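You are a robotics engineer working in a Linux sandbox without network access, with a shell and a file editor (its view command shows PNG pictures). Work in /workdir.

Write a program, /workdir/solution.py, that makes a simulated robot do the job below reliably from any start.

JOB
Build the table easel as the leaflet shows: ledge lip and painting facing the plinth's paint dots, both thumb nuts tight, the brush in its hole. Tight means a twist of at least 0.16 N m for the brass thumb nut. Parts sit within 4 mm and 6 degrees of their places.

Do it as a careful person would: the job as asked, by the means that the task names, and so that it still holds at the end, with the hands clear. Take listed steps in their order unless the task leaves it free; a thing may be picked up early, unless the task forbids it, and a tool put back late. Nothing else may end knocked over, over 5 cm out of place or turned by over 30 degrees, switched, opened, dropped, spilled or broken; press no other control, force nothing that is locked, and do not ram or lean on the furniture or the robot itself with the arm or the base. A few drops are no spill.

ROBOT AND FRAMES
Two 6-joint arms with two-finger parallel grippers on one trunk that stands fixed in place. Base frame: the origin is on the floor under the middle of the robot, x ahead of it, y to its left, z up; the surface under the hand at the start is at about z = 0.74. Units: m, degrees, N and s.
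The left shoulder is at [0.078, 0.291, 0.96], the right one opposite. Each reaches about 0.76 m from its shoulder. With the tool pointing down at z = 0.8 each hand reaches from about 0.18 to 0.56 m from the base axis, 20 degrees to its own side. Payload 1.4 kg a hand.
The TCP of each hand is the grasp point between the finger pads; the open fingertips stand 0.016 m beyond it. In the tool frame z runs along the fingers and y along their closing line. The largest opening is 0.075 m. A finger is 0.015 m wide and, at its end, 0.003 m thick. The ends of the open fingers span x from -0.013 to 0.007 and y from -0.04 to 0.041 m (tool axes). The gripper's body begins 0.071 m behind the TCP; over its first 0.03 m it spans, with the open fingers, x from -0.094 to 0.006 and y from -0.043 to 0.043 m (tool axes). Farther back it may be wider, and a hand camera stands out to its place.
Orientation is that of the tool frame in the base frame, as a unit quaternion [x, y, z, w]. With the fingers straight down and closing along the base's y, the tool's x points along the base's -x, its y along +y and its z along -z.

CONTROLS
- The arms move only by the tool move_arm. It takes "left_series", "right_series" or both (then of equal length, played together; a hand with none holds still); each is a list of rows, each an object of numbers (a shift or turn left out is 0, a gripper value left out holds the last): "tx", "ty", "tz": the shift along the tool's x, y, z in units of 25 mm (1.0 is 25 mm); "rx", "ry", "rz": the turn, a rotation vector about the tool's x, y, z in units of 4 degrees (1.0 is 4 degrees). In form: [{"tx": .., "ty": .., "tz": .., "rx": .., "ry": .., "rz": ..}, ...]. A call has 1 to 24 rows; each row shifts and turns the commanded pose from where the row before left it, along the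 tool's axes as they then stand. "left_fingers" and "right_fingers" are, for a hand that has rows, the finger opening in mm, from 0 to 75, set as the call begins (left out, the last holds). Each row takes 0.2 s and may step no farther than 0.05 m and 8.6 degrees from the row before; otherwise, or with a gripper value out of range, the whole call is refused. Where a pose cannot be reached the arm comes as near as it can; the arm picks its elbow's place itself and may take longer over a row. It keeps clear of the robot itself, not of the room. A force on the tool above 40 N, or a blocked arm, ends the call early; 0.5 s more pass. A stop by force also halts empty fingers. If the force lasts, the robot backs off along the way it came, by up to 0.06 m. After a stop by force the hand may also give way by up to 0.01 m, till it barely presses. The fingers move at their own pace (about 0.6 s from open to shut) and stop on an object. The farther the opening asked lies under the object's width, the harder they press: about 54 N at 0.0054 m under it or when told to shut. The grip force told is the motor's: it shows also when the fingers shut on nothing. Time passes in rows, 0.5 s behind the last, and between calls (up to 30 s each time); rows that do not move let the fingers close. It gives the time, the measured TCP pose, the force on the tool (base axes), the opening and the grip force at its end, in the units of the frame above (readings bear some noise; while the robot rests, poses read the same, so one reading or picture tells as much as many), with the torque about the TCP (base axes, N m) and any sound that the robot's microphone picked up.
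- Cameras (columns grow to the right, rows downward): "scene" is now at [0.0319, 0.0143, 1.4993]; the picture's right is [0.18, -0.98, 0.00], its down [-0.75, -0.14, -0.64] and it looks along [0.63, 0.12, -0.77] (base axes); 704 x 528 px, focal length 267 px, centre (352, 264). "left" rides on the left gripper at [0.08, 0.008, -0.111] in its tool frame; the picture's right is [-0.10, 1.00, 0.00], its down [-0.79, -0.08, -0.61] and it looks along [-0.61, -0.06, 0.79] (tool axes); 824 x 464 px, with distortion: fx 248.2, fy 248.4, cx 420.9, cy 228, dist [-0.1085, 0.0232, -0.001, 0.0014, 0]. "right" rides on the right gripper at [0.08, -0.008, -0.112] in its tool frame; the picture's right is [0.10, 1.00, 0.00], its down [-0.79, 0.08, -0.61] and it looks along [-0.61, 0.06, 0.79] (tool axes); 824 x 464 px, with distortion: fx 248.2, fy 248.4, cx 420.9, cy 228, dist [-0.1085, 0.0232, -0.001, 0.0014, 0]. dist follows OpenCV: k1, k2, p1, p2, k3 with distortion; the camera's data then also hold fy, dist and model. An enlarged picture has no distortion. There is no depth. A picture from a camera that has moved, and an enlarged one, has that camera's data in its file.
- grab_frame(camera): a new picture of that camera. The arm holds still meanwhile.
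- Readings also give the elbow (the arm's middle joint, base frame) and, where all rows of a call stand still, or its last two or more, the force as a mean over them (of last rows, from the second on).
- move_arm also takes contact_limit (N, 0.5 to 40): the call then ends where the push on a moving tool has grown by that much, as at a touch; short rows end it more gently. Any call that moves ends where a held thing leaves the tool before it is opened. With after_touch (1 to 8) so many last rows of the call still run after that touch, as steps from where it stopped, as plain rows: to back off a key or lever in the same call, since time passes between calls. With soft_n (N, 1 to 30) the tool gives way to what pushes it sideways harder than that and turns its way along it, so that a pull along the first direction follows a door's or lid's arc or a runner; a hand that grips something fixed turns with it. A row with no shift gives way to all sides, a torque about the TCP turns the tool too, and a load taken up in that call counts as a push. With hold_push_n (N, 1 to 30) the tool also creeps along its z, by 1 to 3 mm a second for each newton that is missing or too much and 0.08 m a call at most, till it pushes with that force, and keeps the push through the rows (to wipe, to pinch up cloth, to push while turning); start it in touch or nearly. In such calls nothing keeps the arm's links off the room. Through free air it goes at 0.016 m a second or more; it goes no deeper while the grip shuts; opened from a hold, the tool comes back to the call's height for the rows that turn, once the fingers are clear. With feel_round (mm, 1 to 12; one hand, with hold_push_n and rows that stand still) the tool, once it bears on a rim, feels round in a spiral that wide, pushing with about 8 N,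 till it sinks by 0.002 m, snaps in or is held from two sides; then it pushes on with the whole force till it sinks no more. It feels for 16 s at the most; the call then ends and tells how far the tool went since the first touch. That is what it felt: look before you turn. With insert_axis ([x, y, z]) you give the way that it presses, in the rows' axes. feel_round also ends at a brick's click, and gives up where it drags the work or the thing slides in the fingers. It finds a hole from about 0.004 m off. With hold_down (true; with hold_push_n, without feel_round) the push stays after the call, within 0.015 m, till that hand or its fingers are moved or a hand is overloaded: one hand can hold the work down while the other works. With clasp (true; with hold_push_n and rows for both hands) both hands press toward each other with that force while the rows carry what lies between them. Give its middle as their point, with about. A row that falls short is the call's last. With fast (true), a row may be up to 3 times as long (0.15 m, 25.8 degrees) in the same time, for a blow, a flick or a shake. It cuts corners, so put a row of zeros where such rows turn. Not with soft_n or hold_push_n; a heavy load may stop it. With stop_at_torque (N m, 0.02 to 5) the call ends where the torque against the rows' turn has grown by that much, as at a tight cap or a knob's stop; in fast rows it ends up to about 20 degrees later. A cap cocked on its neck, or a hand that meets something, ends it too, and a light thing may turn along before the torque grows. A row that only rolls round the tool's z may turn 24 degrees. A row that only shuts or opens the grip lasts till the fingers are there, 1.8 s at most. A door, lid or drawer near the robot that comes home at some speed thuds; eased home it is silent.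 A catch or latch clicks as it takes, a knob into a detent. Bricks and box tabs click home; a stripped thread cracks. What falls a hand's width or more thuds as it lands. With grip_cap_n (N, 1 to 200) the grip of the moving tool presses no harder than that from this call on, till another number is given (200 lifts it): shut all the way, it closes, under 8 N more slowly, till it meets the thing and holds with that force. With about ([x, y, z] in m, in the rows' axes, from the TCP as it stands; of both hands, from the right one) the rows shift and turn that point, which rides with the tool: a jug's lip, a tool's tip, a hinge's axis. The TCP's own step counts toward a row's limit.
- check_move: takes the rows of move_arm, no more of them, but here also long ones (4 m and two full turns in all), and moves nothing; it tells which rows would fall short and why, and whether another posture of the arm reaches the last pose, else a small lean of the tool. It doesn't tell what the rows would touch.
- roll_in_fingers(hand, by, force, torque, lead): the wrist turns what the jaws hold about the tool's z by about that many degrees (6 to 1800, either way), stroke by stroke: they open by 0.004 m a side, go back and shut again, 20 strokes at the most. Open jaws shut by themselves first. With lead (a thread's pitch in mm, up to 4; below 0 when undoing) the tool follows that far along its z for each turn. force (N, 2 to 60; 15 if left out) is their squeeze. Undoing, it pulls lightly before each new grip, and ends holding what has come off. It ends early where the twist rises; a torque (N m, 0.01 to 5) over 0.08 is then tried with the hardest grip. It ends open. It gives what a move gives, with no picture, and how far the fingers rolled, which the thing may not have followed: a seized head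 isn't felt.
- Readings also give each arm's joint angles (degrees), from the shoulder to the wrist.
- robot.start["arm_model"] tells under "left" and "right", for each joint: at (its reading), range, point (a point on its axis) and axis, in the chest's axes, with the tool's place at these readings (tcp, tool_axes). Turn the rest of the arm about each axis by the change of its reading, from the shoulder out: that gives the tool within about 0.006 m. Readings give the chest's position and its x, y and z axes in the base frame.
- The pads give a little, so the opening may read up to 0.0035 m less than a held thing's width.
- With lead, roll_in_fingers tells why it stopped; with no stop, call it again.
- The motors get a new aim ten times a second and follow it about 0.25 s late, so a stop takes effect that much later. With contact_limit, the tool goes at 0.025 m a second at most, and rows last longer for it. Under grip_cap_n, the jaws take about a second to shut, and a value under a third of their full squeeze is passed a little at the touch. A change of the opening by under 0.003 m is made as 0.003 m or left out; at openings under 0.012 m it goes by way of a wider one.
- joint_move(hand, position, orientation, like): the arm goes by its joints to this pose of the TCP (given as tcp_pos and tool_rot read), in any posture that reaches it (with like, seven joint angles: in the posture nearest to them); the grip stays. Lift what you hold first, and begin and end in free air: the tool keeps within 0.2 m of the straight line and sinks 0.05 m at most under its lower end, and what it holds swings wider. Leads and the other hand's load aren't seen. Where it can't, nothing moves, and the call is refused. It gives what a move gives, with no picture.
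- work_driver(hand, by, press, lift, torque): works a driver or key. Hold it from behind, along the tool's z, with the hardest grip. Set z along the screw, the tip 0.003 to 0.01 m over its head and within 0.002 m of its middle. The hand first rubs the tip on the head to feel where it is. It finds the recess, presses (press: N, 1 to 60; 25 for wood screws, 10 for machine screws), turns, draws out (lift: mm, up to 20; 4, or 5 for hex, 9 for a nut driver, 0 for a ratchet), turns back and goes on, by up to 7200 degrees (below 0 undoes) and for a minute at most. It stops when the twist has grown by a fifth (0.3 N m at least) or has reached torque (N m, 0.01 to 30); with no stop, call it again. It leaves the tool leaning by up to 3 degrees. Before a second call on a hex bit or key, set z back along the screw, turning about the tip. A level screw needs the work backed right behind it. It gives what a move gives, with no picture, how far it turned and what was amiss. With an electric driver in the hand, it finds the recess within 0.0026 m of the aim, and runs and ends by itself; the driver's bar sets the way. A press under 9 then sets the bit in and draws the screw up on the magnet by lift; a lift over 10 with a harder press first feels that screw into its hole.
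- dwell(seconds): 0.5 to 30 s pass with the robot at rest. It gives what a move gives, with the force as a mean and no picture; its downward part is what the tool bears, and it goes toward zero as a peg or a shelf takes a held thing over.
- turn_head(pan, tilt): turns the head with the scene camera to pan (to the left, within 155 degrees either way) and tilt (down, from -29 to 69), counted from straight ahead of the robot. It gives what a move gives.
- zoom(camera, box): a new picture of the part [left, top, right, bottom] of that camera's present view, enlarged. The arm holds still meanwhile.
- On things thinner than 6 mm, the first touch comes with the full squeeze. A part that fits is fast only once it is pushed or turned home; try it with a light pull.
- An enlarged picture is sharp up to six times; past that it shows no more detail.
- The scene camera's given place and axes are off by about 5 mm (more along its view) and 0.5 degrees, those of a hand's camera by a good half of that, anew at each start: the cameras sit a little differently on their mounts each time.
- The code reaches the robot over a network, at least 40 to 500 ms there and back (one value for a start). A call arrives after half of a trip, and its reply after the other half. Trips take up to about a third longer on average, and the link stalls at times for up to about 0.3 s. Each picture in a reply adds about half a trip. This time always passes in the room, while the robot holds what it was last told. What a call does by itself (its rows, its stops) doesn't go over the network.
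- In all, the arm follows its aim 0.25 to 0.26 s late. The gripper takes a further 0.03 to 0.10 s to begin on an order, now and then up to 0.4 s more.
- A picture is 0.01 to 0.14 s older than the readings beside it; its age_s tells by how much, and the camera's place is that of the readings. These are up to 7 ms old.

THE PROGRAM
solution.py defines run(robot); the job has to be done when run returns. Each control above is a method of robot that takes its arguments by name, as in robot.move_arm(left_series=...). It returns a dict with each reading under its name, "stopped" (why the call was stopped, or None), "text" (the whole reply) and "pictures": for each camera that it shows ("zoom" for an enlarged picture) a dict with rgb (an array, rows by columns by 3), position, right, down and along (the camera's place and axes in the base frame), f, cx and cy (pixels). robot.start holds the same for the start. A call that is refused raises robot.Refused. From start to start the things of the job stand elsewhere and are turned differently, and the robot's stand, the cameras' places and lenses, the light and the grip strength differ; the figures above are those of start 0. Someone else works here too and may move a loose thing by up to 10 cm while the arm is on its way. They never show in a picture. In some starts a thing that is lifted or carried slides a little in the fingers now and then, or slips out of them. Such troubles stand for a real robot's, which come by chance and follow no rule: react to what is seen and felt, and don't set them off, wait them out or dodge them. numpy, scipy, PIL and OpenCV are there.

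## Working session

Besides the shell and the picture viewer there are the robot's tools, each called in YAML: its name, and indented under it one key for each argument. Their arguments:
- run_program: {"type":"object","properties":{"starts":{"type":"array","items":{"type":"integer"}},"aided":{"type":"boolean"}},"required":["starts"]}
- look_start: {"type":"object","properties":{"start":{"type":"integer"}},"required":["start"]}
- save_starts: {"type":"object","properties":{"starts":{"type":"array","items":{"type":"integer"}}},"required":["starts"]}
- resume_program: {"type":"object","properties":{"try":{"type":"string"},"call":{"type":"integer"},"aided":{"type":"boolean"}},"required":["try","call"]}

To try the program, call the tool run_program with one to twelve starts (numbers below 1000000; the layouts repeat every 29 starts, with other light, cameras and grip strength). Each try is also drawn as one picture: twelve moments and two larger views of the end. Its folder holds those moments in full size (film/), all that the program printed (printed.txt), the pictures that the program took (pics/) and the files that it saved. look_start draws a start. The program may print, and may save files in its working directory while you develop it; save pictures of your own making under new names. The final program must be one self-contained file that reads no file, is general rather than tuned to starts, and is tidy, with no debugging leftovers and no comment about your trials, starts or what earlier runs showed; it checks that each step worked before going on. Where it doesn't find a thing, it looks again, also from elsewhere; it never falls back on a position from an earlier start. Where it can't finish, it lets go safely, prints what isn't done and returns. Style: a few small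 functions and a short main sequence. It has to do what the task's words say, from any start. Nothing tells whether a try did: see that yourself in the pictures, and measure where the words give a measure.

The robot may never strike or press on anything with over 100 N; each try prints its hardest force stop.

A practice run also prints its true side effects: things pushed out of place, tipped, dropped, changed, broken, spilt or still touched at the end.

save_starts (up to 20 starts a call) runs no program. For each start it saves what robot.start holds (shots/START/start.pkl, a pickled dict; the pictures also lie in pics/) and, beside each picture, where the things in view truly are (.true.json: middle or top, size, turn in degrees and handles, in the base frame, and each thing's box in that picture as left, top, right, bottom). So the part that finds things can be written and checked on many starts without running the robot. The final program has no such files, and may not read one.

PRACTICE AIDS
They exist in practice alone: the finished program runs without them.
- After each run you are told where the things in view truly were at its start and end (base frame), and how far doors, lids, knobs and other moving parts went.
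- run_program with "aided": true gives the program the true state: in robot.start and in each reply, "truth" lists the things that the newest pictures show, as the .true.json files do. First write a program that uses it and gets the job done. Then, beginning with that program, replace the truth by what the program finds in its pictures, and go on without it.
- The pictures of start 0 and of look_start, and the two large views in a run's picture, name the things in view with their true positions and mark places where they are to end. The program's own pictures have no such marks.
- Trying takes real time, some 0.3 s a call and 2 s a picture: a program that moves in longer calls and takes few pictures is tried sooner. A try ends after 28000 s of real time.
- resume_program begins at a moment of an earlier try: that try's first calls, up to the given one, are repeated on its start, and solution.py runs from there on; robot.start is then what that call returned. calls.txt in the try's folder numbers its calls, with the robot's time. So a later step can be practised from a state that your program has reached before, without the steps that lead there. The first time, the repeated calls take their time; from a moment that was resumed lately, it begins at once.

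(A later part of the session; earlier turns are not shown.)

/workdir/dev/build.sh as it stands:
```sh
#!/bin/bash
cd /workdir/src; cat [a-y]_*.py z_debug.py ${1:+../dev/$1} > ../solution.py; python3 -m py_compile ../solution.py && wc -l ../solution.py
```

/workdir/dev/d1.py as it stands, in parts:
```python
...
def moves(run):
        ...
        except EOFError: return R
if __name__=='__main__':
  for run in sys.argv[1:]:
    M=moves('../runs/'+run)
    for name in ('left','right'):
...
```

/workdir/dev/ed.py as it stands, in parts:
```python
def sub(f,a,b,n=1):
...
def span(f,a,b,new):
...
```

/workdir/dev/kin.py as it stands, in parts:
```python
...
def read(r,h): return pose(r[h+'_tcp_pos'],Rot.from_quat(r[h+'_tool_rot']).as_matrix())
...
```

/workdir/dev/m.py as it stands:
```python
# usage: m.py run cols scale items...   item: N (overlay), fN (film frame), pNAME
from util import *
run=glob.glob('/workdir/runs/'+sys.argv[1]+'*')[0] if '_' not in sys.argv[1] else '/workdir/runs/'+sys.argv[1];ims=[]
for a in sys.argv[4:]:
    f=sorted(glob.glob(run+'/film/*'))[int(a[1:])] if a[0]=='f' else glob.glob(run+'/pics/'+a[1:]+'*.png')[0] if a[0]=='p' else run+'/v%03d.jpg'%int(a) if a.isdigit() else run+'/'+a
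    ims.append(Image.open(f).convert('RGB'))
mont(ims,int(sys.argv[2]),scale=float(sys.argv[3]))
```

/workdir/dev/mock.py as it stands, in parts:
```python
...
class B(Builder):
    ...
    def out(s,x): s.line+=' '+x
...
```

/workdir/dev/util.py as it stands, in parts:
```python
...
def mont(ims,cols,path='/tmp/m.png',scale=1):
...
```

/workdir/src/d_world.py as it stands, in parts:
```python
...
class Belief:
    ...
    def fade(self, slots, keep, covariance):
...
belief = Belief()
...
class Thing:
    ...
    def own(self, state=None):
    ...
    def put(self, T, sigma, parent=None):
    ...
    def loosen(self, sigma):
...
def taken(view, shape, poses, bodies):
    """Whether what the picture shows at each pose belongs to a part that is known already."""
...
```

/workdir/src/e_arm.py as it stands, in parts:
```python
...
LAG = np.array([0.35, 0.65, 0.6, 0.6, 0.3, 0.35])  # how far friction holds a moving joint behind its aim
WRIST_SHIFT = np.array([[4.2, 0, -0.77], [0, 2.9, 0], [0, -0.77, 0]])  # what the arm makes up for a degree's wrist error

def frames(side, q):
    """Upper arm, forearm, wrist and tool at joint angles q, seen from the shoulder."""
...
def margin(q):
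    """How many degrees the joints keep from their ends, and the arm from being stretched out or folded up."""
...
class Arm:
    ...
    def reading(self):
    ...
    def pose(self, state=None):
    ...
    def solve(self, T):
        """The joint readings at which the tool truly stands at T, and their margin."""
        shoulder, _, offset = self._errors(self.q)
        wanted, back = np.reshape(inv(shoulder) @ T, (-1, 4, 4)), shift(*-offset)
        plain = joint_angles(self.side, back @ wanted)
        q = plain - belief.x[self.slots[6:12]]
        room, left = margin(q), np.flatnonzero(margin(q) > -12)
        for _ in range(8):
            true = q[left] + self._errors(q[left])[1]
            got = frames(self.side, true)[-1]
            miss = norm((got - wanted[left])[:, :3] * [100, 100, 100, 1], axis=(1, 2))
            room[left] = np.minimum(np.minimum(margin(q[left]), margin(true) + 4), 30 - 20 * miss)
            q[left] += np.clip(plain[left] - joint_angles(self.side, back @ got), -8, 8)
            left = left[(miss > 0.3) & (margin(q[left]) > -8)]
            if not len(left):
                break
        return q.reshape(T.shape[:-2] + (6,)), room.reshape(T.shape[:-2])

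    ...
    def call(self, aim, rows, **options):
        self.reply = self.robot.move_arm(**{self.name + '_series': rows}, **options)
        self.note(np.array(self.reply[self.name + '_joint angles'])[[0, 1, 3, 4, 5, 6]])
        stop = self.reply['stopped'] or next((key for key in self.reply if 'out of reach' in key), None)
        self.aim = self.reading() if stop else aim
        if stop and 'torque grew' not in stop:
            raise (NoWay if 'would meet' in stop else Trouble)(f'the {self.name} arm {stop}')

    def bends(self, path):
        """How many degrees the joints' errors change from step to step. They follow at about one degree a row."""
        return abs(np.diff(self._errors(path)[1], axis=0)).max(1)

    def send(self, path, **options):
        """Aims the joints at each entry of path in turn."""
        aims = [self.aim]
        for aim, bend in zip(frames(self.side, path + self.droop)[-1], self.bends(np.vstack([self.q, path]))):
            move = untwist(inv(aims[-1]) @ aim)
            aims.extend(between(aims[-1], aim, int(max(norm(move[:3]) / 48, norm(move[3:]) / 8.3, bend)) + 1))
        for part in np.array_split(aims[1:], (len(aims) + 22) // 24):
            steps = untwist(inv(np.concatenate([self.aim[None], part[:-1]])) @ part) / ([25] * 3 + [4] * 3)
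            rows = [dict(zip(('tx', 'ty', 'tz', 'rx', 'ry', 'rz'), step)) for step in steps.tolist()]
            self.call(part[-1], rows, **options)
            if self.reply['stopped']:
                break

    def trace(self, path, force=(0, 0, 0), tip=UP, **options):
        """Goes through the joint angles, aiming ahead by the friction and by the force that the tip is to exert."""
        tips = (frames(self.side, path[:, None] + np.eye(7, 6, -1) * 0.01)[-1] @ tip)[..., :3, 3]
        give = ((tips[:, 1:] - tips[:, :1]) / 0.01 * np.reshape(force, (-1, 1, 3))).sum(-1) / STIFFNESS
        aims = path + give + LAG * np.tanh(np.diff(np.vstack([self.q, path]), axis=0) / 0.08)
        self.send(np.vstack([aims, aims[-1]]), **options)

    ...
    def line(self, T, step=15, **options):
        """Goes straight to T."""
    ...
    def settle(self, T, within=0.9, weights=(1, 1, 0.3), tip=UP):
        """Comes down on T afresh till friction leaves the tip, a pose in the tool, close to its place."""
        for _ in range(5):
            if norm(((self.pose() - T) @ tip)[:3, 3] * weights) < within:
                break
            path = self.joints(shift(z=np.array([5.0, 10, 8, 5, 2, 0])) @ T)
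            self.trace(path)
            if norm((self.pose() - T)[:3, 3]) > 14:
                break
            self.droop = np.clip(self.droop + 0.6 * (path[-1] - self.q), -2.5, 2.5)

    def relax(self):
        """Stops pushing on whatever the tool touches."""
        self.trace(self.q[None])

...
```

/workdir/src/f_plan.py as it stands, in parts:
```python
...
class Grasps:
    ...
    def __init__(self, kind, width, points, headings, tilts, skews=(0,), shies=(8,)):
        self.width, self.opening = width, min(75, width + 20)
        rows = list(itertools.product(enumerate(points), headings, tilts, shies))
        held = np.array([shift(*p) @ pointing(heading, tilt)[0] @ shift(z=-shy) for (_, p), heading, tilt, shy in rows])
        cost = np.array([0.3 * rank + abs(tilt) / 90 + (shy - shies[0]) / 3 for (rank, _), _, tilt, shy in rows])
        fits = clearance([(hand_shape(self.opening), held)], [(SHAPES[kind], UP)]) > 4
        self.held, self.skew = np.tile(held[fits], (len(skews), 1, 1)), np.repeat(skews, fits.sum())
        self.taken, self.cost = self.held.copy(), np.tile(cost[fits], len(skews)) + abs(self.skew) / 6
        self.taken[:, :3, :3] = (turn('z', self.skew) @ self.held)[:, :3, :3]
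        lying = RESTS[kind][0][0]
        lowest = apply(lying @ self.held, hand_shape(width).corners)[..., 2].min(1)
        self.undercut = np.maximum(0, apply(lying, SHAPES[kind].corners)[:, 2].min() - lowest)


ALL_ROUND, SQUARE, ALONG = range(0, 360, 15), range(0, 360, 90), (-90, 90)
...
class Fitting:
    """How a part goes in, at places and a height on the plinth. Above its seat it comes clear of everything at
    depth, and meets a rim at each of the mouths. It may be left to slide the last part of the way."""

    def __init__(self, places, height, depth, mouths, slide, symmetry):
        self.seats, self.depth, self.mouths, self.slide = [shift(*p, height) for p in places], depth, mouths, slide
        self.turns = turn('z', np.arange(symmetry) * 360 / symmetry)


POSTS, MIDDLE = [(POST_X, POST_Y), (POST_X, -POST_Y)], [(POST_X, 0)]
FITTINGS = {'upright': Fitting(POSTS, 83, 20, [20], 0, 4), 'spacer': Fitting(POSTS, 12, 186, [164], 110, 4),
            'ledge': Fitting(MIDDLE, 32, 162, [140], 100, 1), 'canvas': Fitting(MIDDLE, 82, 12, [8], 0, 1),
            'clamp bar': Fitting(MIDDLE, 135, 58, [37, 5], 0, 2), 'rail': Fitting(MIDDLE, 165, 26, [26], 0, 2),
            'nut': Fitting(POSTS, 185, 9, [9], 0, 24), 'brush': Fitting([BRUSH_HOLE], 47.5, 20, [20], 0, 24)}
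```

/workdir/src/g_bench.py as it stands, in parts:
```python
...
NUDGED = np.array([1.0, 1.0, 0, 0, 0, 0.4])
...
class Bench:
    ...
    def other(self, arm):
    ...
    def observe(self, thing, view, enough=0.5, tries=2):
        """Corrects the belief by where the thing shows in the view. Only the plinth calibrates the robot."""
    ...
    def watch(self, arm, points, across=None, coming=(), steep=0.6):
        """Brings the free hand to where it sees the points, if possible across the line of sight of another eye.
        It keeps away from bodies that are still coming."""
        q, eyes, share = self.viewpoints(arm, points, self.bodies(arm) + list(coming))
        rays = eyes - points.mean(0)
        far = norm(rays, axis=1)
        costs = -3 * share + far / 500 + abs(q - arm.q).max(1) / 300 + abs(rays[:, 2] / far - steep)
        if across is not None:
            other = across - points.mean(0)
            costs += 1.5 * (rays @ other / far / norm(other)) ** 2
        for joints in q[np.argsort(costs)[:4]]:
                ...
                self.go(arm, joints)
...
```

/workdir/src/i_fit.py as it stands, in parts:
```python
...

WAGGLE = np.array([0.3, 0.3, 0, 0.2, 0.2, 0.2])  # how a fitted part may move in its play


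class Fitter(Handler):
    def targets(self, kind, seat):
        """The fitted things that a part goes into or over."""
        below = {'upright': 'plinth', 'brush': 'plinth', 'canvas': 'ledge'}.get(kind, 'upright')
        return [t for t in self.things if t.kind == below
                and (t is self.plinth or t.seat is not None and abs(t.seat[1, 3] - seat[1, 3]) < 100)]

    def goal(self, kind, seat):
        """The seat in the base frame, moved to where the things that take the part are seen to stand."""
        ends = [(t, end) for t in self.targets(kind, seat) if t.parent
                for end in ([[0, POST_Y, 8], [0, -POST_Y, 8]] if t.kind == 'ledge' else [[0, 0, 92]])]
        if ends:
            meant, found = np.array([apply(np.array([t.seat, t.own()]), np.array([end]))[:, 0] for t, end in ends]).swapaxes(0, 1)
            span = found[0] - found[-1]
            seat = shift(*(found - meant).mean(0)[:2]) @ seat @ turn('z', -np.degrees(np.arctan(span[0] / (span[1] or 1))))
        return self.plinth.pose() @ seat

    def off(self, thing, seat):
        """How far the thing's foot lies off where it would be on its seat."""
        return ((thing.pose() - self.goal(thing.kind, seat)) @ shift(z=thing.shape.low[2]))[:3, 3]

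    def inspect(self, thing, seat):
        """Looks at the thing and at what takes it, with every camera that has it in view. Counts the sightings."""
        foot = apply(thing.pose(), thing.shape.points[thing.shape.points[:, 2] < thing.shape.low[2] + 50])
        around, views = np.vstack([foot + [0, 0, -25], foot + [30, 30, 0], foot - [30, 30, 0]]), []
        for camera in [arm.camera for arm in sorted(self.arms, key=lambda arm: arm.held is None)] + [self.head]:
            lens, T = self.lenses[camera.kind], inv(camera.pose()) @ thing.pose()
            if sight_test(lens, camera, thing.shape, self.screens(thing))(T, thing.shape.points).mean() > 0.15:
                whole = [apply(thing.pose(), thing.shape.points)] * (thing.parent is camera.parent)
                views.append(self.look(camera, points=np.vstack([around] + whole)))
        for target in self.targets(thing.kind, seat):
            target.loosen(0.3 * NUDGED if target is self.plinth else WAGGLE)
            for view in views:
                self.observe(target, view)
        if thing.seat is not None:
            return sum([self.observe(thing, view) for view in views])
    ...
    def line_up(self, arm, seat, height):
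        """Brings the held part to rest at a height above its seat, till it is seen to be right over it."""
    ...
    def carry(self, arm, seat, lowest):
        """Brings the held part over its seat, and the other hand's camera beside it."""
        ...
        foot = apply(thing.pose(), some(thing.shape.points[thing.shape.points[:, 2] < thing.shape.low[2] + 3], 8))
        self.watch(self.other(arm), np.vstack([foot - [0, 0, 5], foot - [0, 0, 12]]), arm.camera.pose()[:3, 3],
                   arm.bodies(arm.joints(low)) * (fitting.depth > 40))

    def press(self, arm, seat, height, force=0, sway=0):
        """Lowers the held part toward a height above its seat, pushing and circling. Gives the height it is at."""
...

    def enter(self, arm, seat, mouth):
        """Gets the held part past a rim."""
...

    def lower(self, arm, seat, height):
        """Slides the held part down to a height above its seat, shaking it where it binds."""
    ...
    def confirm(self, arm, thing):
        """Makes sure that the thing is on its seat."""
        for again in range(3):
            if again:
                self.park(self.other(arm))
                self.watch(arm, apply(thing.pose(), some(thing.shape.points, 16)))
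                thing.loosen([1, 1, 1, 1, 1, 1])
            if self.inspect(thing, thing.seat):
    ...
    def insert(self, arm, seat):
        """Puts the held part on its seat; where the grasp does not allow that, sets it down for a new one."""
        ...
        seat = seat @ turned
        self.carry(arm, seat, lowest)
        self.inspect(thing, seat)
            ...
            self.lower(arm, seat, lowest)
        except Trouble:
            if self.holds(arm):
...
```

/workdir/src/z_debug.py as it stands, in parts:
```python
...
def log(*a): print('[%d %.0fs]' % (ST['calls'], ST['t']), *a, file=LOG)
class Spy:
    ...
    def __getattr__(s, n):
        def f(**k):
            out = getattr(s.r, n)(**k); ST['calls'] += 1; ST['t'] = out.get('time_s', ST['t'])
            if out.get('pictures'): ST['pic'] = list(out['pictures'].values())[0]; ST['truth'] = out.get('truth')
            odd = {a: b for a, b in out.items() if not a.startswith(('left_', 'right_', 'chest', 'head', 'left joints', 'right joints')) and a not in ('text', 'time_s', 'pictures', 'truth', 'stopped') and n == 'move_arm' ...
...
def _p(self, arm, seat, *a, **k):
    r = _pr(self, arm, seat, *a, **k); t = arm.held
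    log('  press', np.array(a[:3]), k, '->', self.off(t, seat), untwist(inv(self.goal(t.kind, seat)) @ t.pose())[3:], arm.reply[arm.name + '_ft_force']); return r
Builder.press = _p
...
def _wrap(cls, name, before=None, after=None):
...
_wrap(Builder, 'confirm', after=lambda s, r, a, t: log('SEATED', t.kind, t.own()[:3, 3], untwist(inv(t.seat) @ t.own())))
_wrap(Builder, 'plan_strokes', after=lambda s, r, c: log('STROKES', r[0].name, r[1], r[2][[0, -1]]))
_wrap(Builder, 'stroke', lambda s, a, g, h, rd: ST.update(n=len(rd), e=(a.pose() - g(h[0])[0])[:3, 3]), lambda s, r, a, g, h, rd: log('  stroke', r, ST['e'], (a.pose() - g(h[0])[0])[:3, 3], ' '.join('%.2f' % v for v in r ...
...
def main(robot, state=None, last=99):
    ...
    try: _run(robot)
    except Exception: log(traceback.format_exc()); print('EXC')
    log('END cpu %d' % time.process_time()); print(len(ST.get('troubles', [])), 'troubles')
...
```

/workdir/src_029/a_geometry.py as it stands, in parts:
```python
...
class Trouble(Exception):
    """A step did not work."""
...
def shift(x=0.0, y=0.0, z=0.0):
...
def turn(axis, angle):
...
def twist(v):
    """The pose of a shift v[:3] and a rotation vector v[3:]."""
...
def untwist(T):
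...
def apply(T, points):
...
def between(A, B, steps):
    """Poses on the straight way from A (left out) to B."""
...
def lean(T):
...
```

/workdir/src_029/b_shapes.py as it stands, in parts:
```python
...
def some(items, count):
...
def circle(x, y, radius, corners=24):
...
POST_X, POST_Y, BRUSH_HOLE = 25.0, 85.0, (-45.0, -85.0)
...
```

View /tmp/m.png

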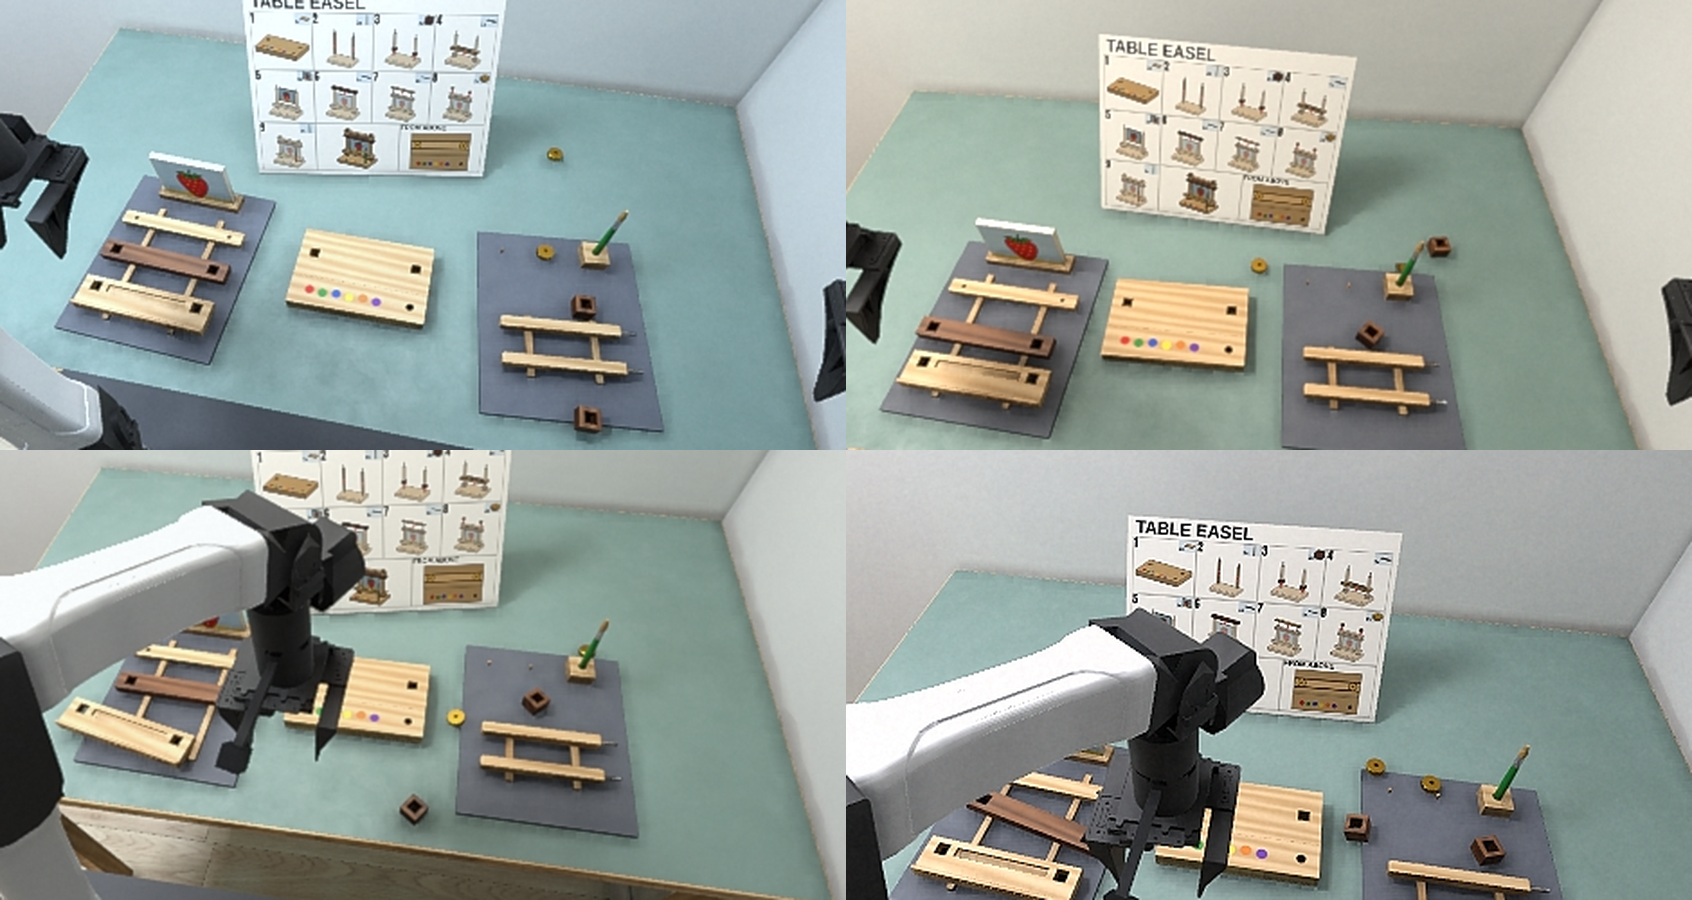

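```bash
cd /workdir/dev; cat > d2.py <<'EOF'
from d1 import *
def plot(t,Y,lim,title,w=700,h=220):
    im=np.full((h,w,3),255,np.uint8);t=np.array(t,float)
    for g in (-2/3,-1/3,0,1/3,2/3): cv2.line(im,(0,int(h/2-g*h/2)),(w,int(h/2-g*h/2)),(200,200,200) if g else (0,0,0))
    for c,col in enumerate([(255,0,0),(0,160,0),(0,0,255)]):
        for a,b in zip(t,Y[:,c]): cv2.circle(im,(int(5+(a-t.min())/np.ptp(t)*(w-10)),int(h/2-np.clip(b/lim,-1,1)*h/2)),2,col,-1)
    cv2.putText(im,'%s +-%g  x %.0f..%.0f'%(title,lim,t.min(),t.max()),(5,14),0,.5,(0,0,0));cv2.rectangle(im,(0,0),(w-1,h-1),(0,0,0));return im
if __name__=='__main__':
  ims=[]
  for run in sys.argv[1:]:
    M=moves('../runs/'+run)
    for name in ('left','right'):
        side=1 if name=='right' else -1
        R=[m for m in M if m['arm']==name and not m['stop'] and m['force']==0 and len(m['path'])>1 and ('go' in m['by'] or 'settle' in m['by'])]
        Q=np.array([m['q'] for m in R]);A=np.array([m['aim'] for m in R]);D=np.array([np.tanh((m['path'][-1]-m['path'][-2])/0.08) for m in R]);t=[m['t'] for m in R]
        Tq=frames(side,Q+LAG*D)[-1];Ta=frames(side,A)[-1]
        dp=(Tq-Ta)[:,:3,3];dr=Rotation.from_matrix(Tq[:,:3,:3]@np.swapaxes(Ta[:,:3,:3],1,2)).as_rotvec(degrees=True)
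        ims+=[plot(t,dp,15,run+name),plot(t,dr,3,'rot')]
  mont(ims,2)
EOF
python3 d2.py 032_start4 032_start11
```

```text
(no output)
```

View /tmp/m.png

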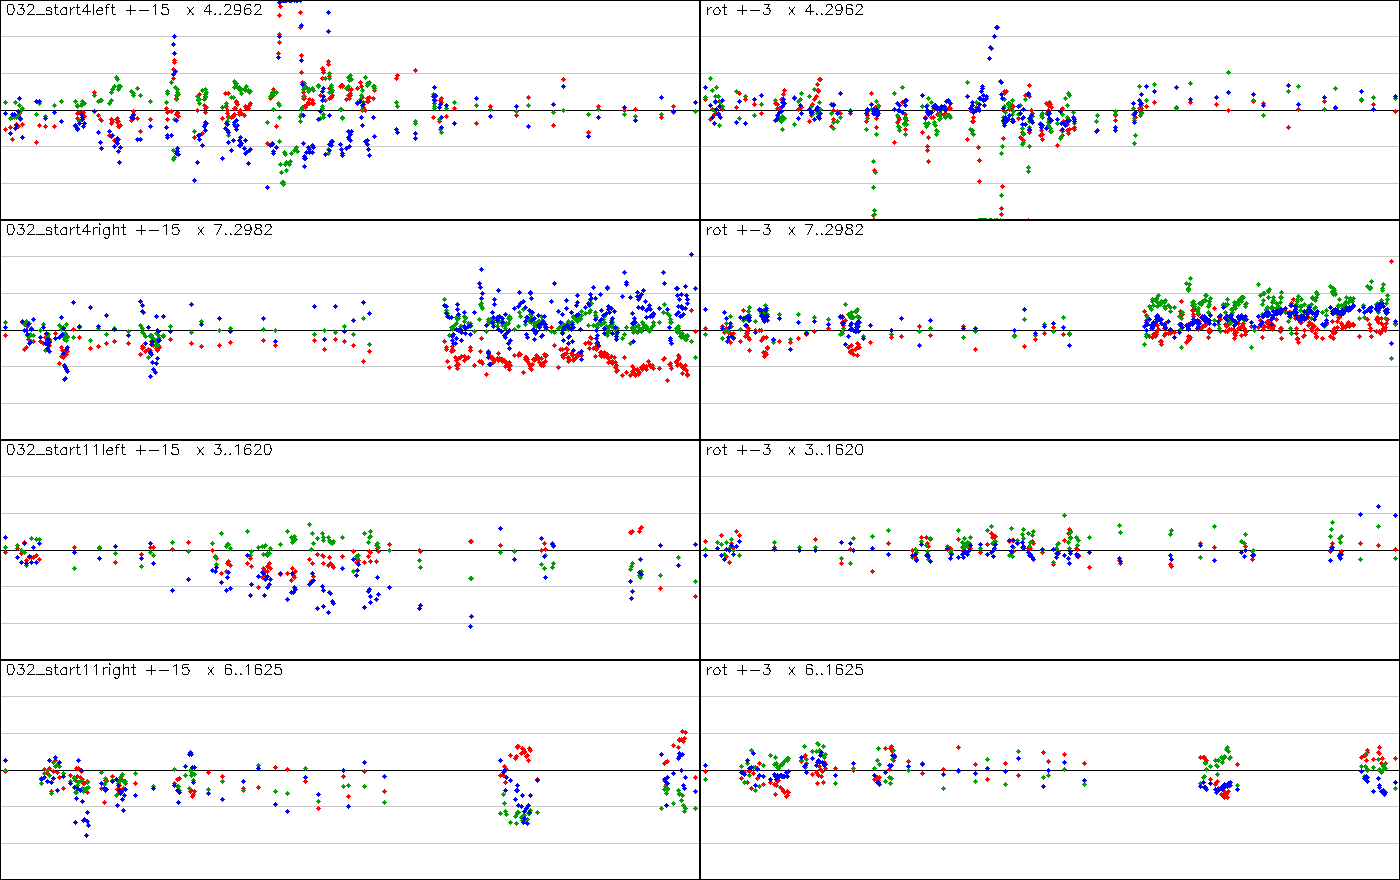

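```bash
cd /workdir/dev; ls ../runs/032_start4/film; python3 m.py 032_start4 3 0.62 f8 f9 f10 449 452 176; grep -c "obs nut left" ../runs/032_start4/log.txt; awk '/STEP 13/,0' ../runs/032_start4/log.txt | grep "inspect nut" | awk '{print $5}' | uniq -c | tr '\n' ' '; for r in ../runs/029_start{3,5,10,11,12} ../runs/032_start11; do echo; grep "inspect" $r/log.txt | awk '{k=$4; n=($5=="bar")?$6:$5; s[k]+=n; c[k]++} END {for (k in s) printf "%s %.1f(%d) ", k, s[k]/c[k], c[k]}'; done
```

```text
00_0s.png
01_77s.png
02_136s.png
03_268s.png
04_524s.png
05_798s.png
06_985s.png
07_1350s.png
08_1846s.png
09_2394s.png
10_2654s.png
11_2982s.png
14
    159 1 
ledge 2.8(6) spacer 2.8(12) nut 2.3(40) rail 3.0(10) upright 2.1(20) brush 2.8(14) clamp 3.0(8) canvas 2.1(10) 
ledge 2.8(6) spacer 2.5(12) nut 1.9(34) rail 3.0(14) upright 2.0(12) brush 2.0(6) clamp 3.0(8) canvas 2.3(6) 
ledge 3.0(6) spacer 3.0(12) nut 2.2(12) rail 3.0(4) upright 2.1(12) brush 2.5(4) clamp 3.0(8) canvas 2.8(6) 
ledge 3.0(6) spacer 2.4(12) nut 2.3(76) rail 2.9(18) upright 2.5(11) brush 2.0(25) clamp 3.0(10) canvas 2.8(6) 
ledge 3.0(6) spacer 2.5(12) nut 2.2(12) rail 3.0(5) upright 2.5(11) brush 1.5(6) clamp 3.0(7) canvas 2.8(5) 
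ledge 3.0(6) spacer 2.3(9) nut 2.8(14) rail 2.2(8) upright 2.5(12) brush 1.8(5) clamp 2.3(6) canvas 2.8(6) 
```

View /tmp/m.png

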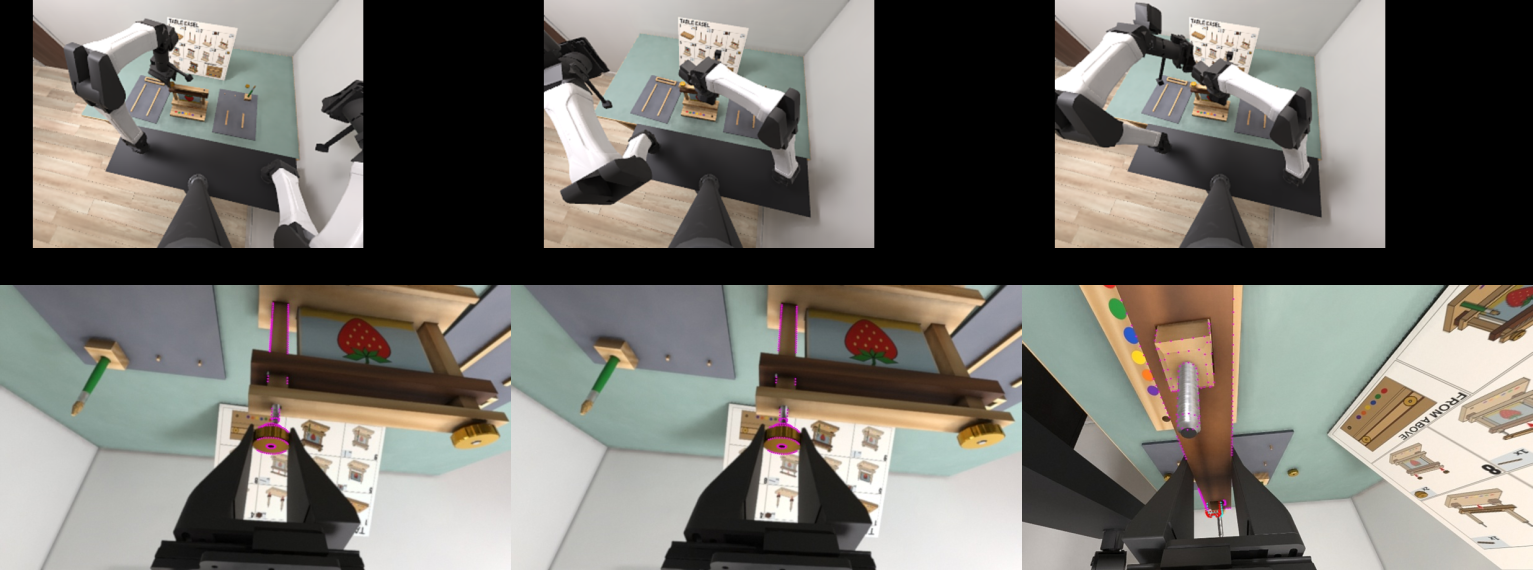

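```bash
cd /workdir/dev; cat > /tmp/e.py <<'EOF'
import sys; sys.path.insert(0,'/workdir/dev')
from ed import *
sub('e_arm.py',"np.minimum(margin(q[left]), margin(true) + 4)","np.minimum(margin(q[left]), margin(true))")
span('e_arm.py',"        stop = self.reply['stopped'] or next(","    def bends(",'''        stop = self.reply['stopped']
        if not stop and norm((self.reading() - aim)[:3, 3]) > 15:
            stop = next((f'is {key[key.index("out of reach"):]}' for key in self.reply if 'out of reach' in key), None)
        self.aim = self.reading() if stop else aim
        if stop and 'torque grew' not in stop:
            raise (Trouble if self.reply['stopped'] else NoWay)(f'the {self.name} arm {stop}')

''')
span('e_arm.py',"        aims = [self.aim]\n","    def trace(",'''        aims, tools = [self.aim], frames(self.side, path)[-1]
        tools[:, :3, :3] = twist(self.droop)[:3, :3] @ tools[:, :3, :3]
        for aim, bend in zip(shift(*self.droop[:3]) @ tools, self.bends(np.vstack([self.q, path]))):
            move = untwist(inv(aims[-1]) @ aim)
            aims.extend(between(aims[-1], aim, int(max(norm(move[:3]) / 48, norm(move[3:]) / 8.3, bend)) + 1))
        for part in np.array_split(aims[1:], (len(aims) + 22) // 24):
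            reached, rows = self.aim, []
            for aim in part:
                row = (untwist(inv(reached) @ aim) / ROW_UNITS).round(2)
                reached = reached @ twist(row * ROW_UNITS)
                rows.append(dict(zip(('tx', 'ty', 'tz', 'rx', 'ry', 'rz'), row.tolist())))
            self.call(reached, rows, **options)
            if self.reply['stopped']:
                break

''')
sub('e_arm.py',"WRIST_SHIFT = ","ROW_UNITS = np.array([25] * 3 + [4] * 3)\nWRIST_SHIFT = ")
span('e_arm.py',"            if norm((self.pose() - T)[:3, 3]) > 14:","    def relax",'''            got = self.pose()
            lack = np.r_[(T - got)[:3, 3], untwist(T @ inv(got))[3:]]
            if norm(lack[:3]) > 14 or norm(lack[3:]) > 2.2:
                break
            self.droop = np.clip(self.droop + 0.6 * lack, -MOST_DROOP, MOST_DROOP)

''')
sub('e_arm.py',"WRIST_SHIFT = ","MOST_DROOP = np.array([12] * 3 + [1.5] * 3)\nWRIST_SHIFT = ")
# takers
span('f_plan.py',"FITTINGS = {",None,'''FITTINGS = {'upright': Fitting(POSTS, 83, 20, {'plinth': 20}, 0, 4), 'spacer': Fitting(POSTS, 12, 186, {'upright': 164}, 110, 4),
            'ledge': Fitting(MIDDLE, 32, 162, {'upright': 140}, 100, 1), 'canvas': Fitting(MIDDLE, 82, 12, {'ledge': 8}, 0, 1),
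            'clamp bar': Fitting(MIDDLE, 135, 58, {'upright': 37, 'canvas': 5}, 0, 2),
            'rail': Fitting(MIDDLE, 165, 26, {'upright': 26}, 0, 2), 'nut': Fitting(POSTS, 185, 9, {'rail': 9}, 0, 24),
            'brush': Fitting([BRUSH_HOLE], 47.5, 20, {'plinth': 20}, 0, 24)}


''')
sub('f_plan.py',"depth, and meets a rim at each of the mouths.","depth, and meets the rims of other things at the heights of the mouths.\n   ")
span('i_fit.py',"WAGGLE = ","    def off(self",'''class Fitter(Handler):
    takers, rim = (), 0  # the fitted things that the part in hand is to go into or over, and the height where it meets them

    def waggle(self, thing, degrees):
        """Allows for the play of the uprights in the plinth, with which the whole easel sways."""
        if thing is self.plinth:
            return thing.loosen(degrees * NUDGED)
        foot = inv(shift(*thing.seat[:2, 3], -10)) @ thing.base
        sways = untwist(inv(foot) @ np.array([turn('x', degrees), turn('y', degrees)]) @ foot)
        belief.fade(thing.slots, 1, sways.T @ sways)
        thing.loosen(degrees * np.array([0.7, 0.7, 0.3, 0.3 + (thing.kind != 'upright'), 0.3, 0.7]))

    def meet(self, thing, seat, kind):
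        """Takes the things of this kind as those that the part is to meet next."""
        self.takers = [t for t in self.things if t.kind == kind
                       and (t is self.plinth or t.seat is not None and abs(t.seat[1, 3] - seat[1, 3]) < 100)]
        self.rim = seat[2, 3] + thing.shape.low[2] + FITTINGS[thing.kind].mouths[kind]
        for taker in self.takers:
            if taker.parent:
                self.waggle(taker.put(self.plinth.pose() @ taker.seat, [0.7, 0.7, 0.7, 0.3, 0.3, 0.5], self.plinth), 1)

    def goal(self, seat):
        """The seat in the base frame, moved to where the things that take the part are seen to stand."""
        ends = [(t, np.array([[POST_X, y, self.rim]])) for t in self.takers for y in (-POST_Y, POST_Y)
                if t.parent and max(abs(y - t.seat[1, 3]), abs(y - seat[1, 3])) < 100]
        if ends:
            moved = np.vstack([apply(t.own() @ inv(t.seat), end) - end for t, end in ends])
            seat = shift(*moved.mean(0)[:2]) @ seat @ turn('z', np.degrees((moved[0, 0] - moved[-1, 0]) / (2 * POST_Y)))
        return self.plinth.pose() @ seat

''')
f='/workdir/src/i_fit.py';s=open(f).read().replace('self.goal(thing.kind, seat)','self.goal(seat)');open(f,'w').write(s)
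f='/workdir/src/z_debug.py';s=open(f).read().replace('self.goal(t.kind, seat)','self.goal(seat)');open(f,'w').write(s)
sub('i_fit.py',"""        for target in self.targets(thing.kind, seat):
            target.loosen(0.3 * NUDGED if target is self.plinth else WAGGLE)
            for view in views:
                self.observe(target, view)
""","""        for taker in self.takers:
            self.waggle(taker, 0.3)
            for view in views:
                self.observe(taker, view)
""")
sub('i_fit.py',"thing.shape.points).mean() > 0.15","thing.shape.points).mean() > 0.12")
sub('i_fit.py',"""        self.watch(self.other(arm), np.vstack([foot - [0, 0, 5], foot - [0, 0, 12]]), arm.camera.pose()[:3, 3],
""","""        sides = apply(thing.pose(), 1.04 * some(thing.shape.points[thing.shape.points[:, 2] < thing.shape.low[2] + 40], 24))
        self.watch(self.other(arm), np.vstack([foot - [0, 0, 5], foot - [0, 0, 12], sides]), arm.camera.pose()[:3, 3],
""")
sub('g_bench.py',"costs = -3 * share + far / 500","costs = -3 * share / (share.max(initial=0) + 0.01) + far / 500")
span('i_fit.py',"    def enter(self","    def lower(self",'''    def enter(self, arm, seat, mouth, free):
        """Gets the held part past a rim. If it hangs free, it is first lined up by sight; where it catches, it is
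        moved in circles, and then lifted and tried at places round about."""
        def dips(x, y):
            if x or y or not free:
                self.press(arm, shift(x, y) @ seat, mouth + 7)
            return self.press(arm, shift(x, y) @ seat, mouth - 8) < inside

        thing, inside = arm.held, max(mouth - 5, 2.5)
        for radius in (0, 0, 1.8, 3.2, 0, 2.4):
            if free:
                self.line_up(arm, seat, mouth + 5)
            if not any(dips(*offset) for offset in circle(0, 0, radius, 1 + int(2.5 * radius))):
                self.press(arm, seat, mouth - 8, 1, 3 + radius / 2)
            self.inspect(thing, seat)
            if self.off(thing, seat)[2] < inside:
                return
        raise Trouble(f'the {thing.kind} does not go in')

''')
span('i_fit.py',"        self.carry(arm, seat, lowest)","        except Trouble:",'''        (kind, mouth), *later = fitting.mouths.items()
        self.meet(thing, seat, kind)
        self.carry(arm, seat, lowest)
        self.inspect(thing, seat)
        try:
            if fitting.depth > mouth + 10:
                arm.settle(shift(z=fitting.depth + 8) @ self.goal(seat) @ inv(thing.own()), 2)
            self.enter(arm, seat, mouth, True)
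            for kind, mouth in later:
                self.meet(thing, seat, kind)
                self.inspect(thing, seat)
                self.lower(arm, seat, mouth + 6)
                self.enter(arm, seat, mouth, False)
            if fitting.slide:
                self.takers = ()
            self.lower(arm, seat, lowest)
''')
sub('i_fit.py',"""        for again in range(3):
            if again:""","""        self.takers = ()
        for again in range(3):
            if again:""")
sub('i_fit.py',"thing.loosen([1, 1, 1, 1, 1, 1])","self.waggle(thing, 1)")
# spacer flips
sub('f_plan.py',"""        self.taken[:, :3, :3] = (turn('z', self.skew) @ self.held)[:, :3, :3]
""","""        self.taken[:, :3, :3] = (turn('z', self.skew) @ self.held)[:, :3, :3]
        if kind == 'spacer':  # either end may count as its top
            steep = lean(self.held) < 140
            self.taken = np.vstack([self.taken, turn('x', 180) @ self.taken[steep]])
            self.held, self.skew, self.cost = (np.concatenate([a, a[steep]]) for a in (self.held, self.skew, self.cost))
""")
sub('z_debug.py',"ST['t'] = out.get('time_s', ST['t'])","ST['t'] = out.get('time_s', ST['t'])\n            if ST['t'] > ST.get('limit', 2150): raise TimeoutError")
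sub('z_debug.py',"    except Exception: log(traceback","    except TimeoutError: print('TIMEOUT at step', ST['step'])\n    except Exception: log(traceback")
sub('z_debug.py',"_wrap(Builder, 'plan_strokes'","_wrap(Builder, 'watch', after=lambda s, r, a, *b, **k: log('  watch', a.name, r, a.camera.pose()[:3, 3]))\n_wrap(Builder, 'plan_strokes'")
EOF
python3 /tmp/e.py; export OMP_NUM_THREADS=1 OPENBLAS_NUM_THREADS=1; (python3 mock.py 18 19 > /tmp/a.txt 2>&1 &  O4=-8 python3 mock.py 4 0 > /tmp/b.txt 2>&1; wait); cat /tmp/a.txt /tmp/b.txt | grep -v "is built" | cut -c1-400
```

```text
18 [375.  95.]  up:R0.8 up:R4.8 sp:L4.3 sp:L3.6 le:L10.2 ca:L0.1 cl:L0.2 ra:L0.2 nu:L0.3 [l 13 165] nu:R0.5 [l 13 127] br:R0.2 | 703s cpu 42
19 [375.  45.]  up:R0.8 up:R1.9 sp:L1.8 sp:R2.7 le:Linf down(522,9) le:L5.4 ca:L0.1 cl:L0.2 ra:L0.2 nu:R0.8 [r 13 150] nu:R1.4 [l 13 165] br:R0.2 | 744s cpu 41
4 [425. 145.]  up:R0.8 up:R0.8 sp:L3.0 sp:R3.6 le:L3.7 ca:L4.1 cl:L0.4 ra:L0.3 nu:L0.5 [l 13 157] nu:R1.4 [l 18 127] br:R0.2 | 748s cpu 42
0 [475. 145.]  sp:L0.0 down(348,625) nu:L0.1 down(326,-70) up:R0.8 up:R0.8 sp:R4.8 sp:L4.8 le:L3.7 ca:Linf down(475,92) ca:L1.5 cl:L0.4 ra:L0.3 nu:L0.3 [l 13 157] nu:R1.4 [l 18 127] br:R0.3 | 844s cpu 55
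```

```bash
cd /workdir && dev/build.sh e4.py && wc -l solution.py src/*.py && python3 -c "import ast;ast.parse(open('solution.py').read())" && ls runs | tail -3
```

```text
1871 ../solution.py
  1871 solution.py
    92 src/a_geometry.py
   169 src/b_shapes.py
   166 src/c_vision.py
   220 src/d_world.py
   219 src/e_arm.py
   158 src/f_plan.py
   186 src/g_bench.py
   184 src/h_skills.py
   167 src/i_fit.py
   185 src/j_job.py
   124 src/z_debug.py
  3741 total
031_start4
032_start11
032_start4
```

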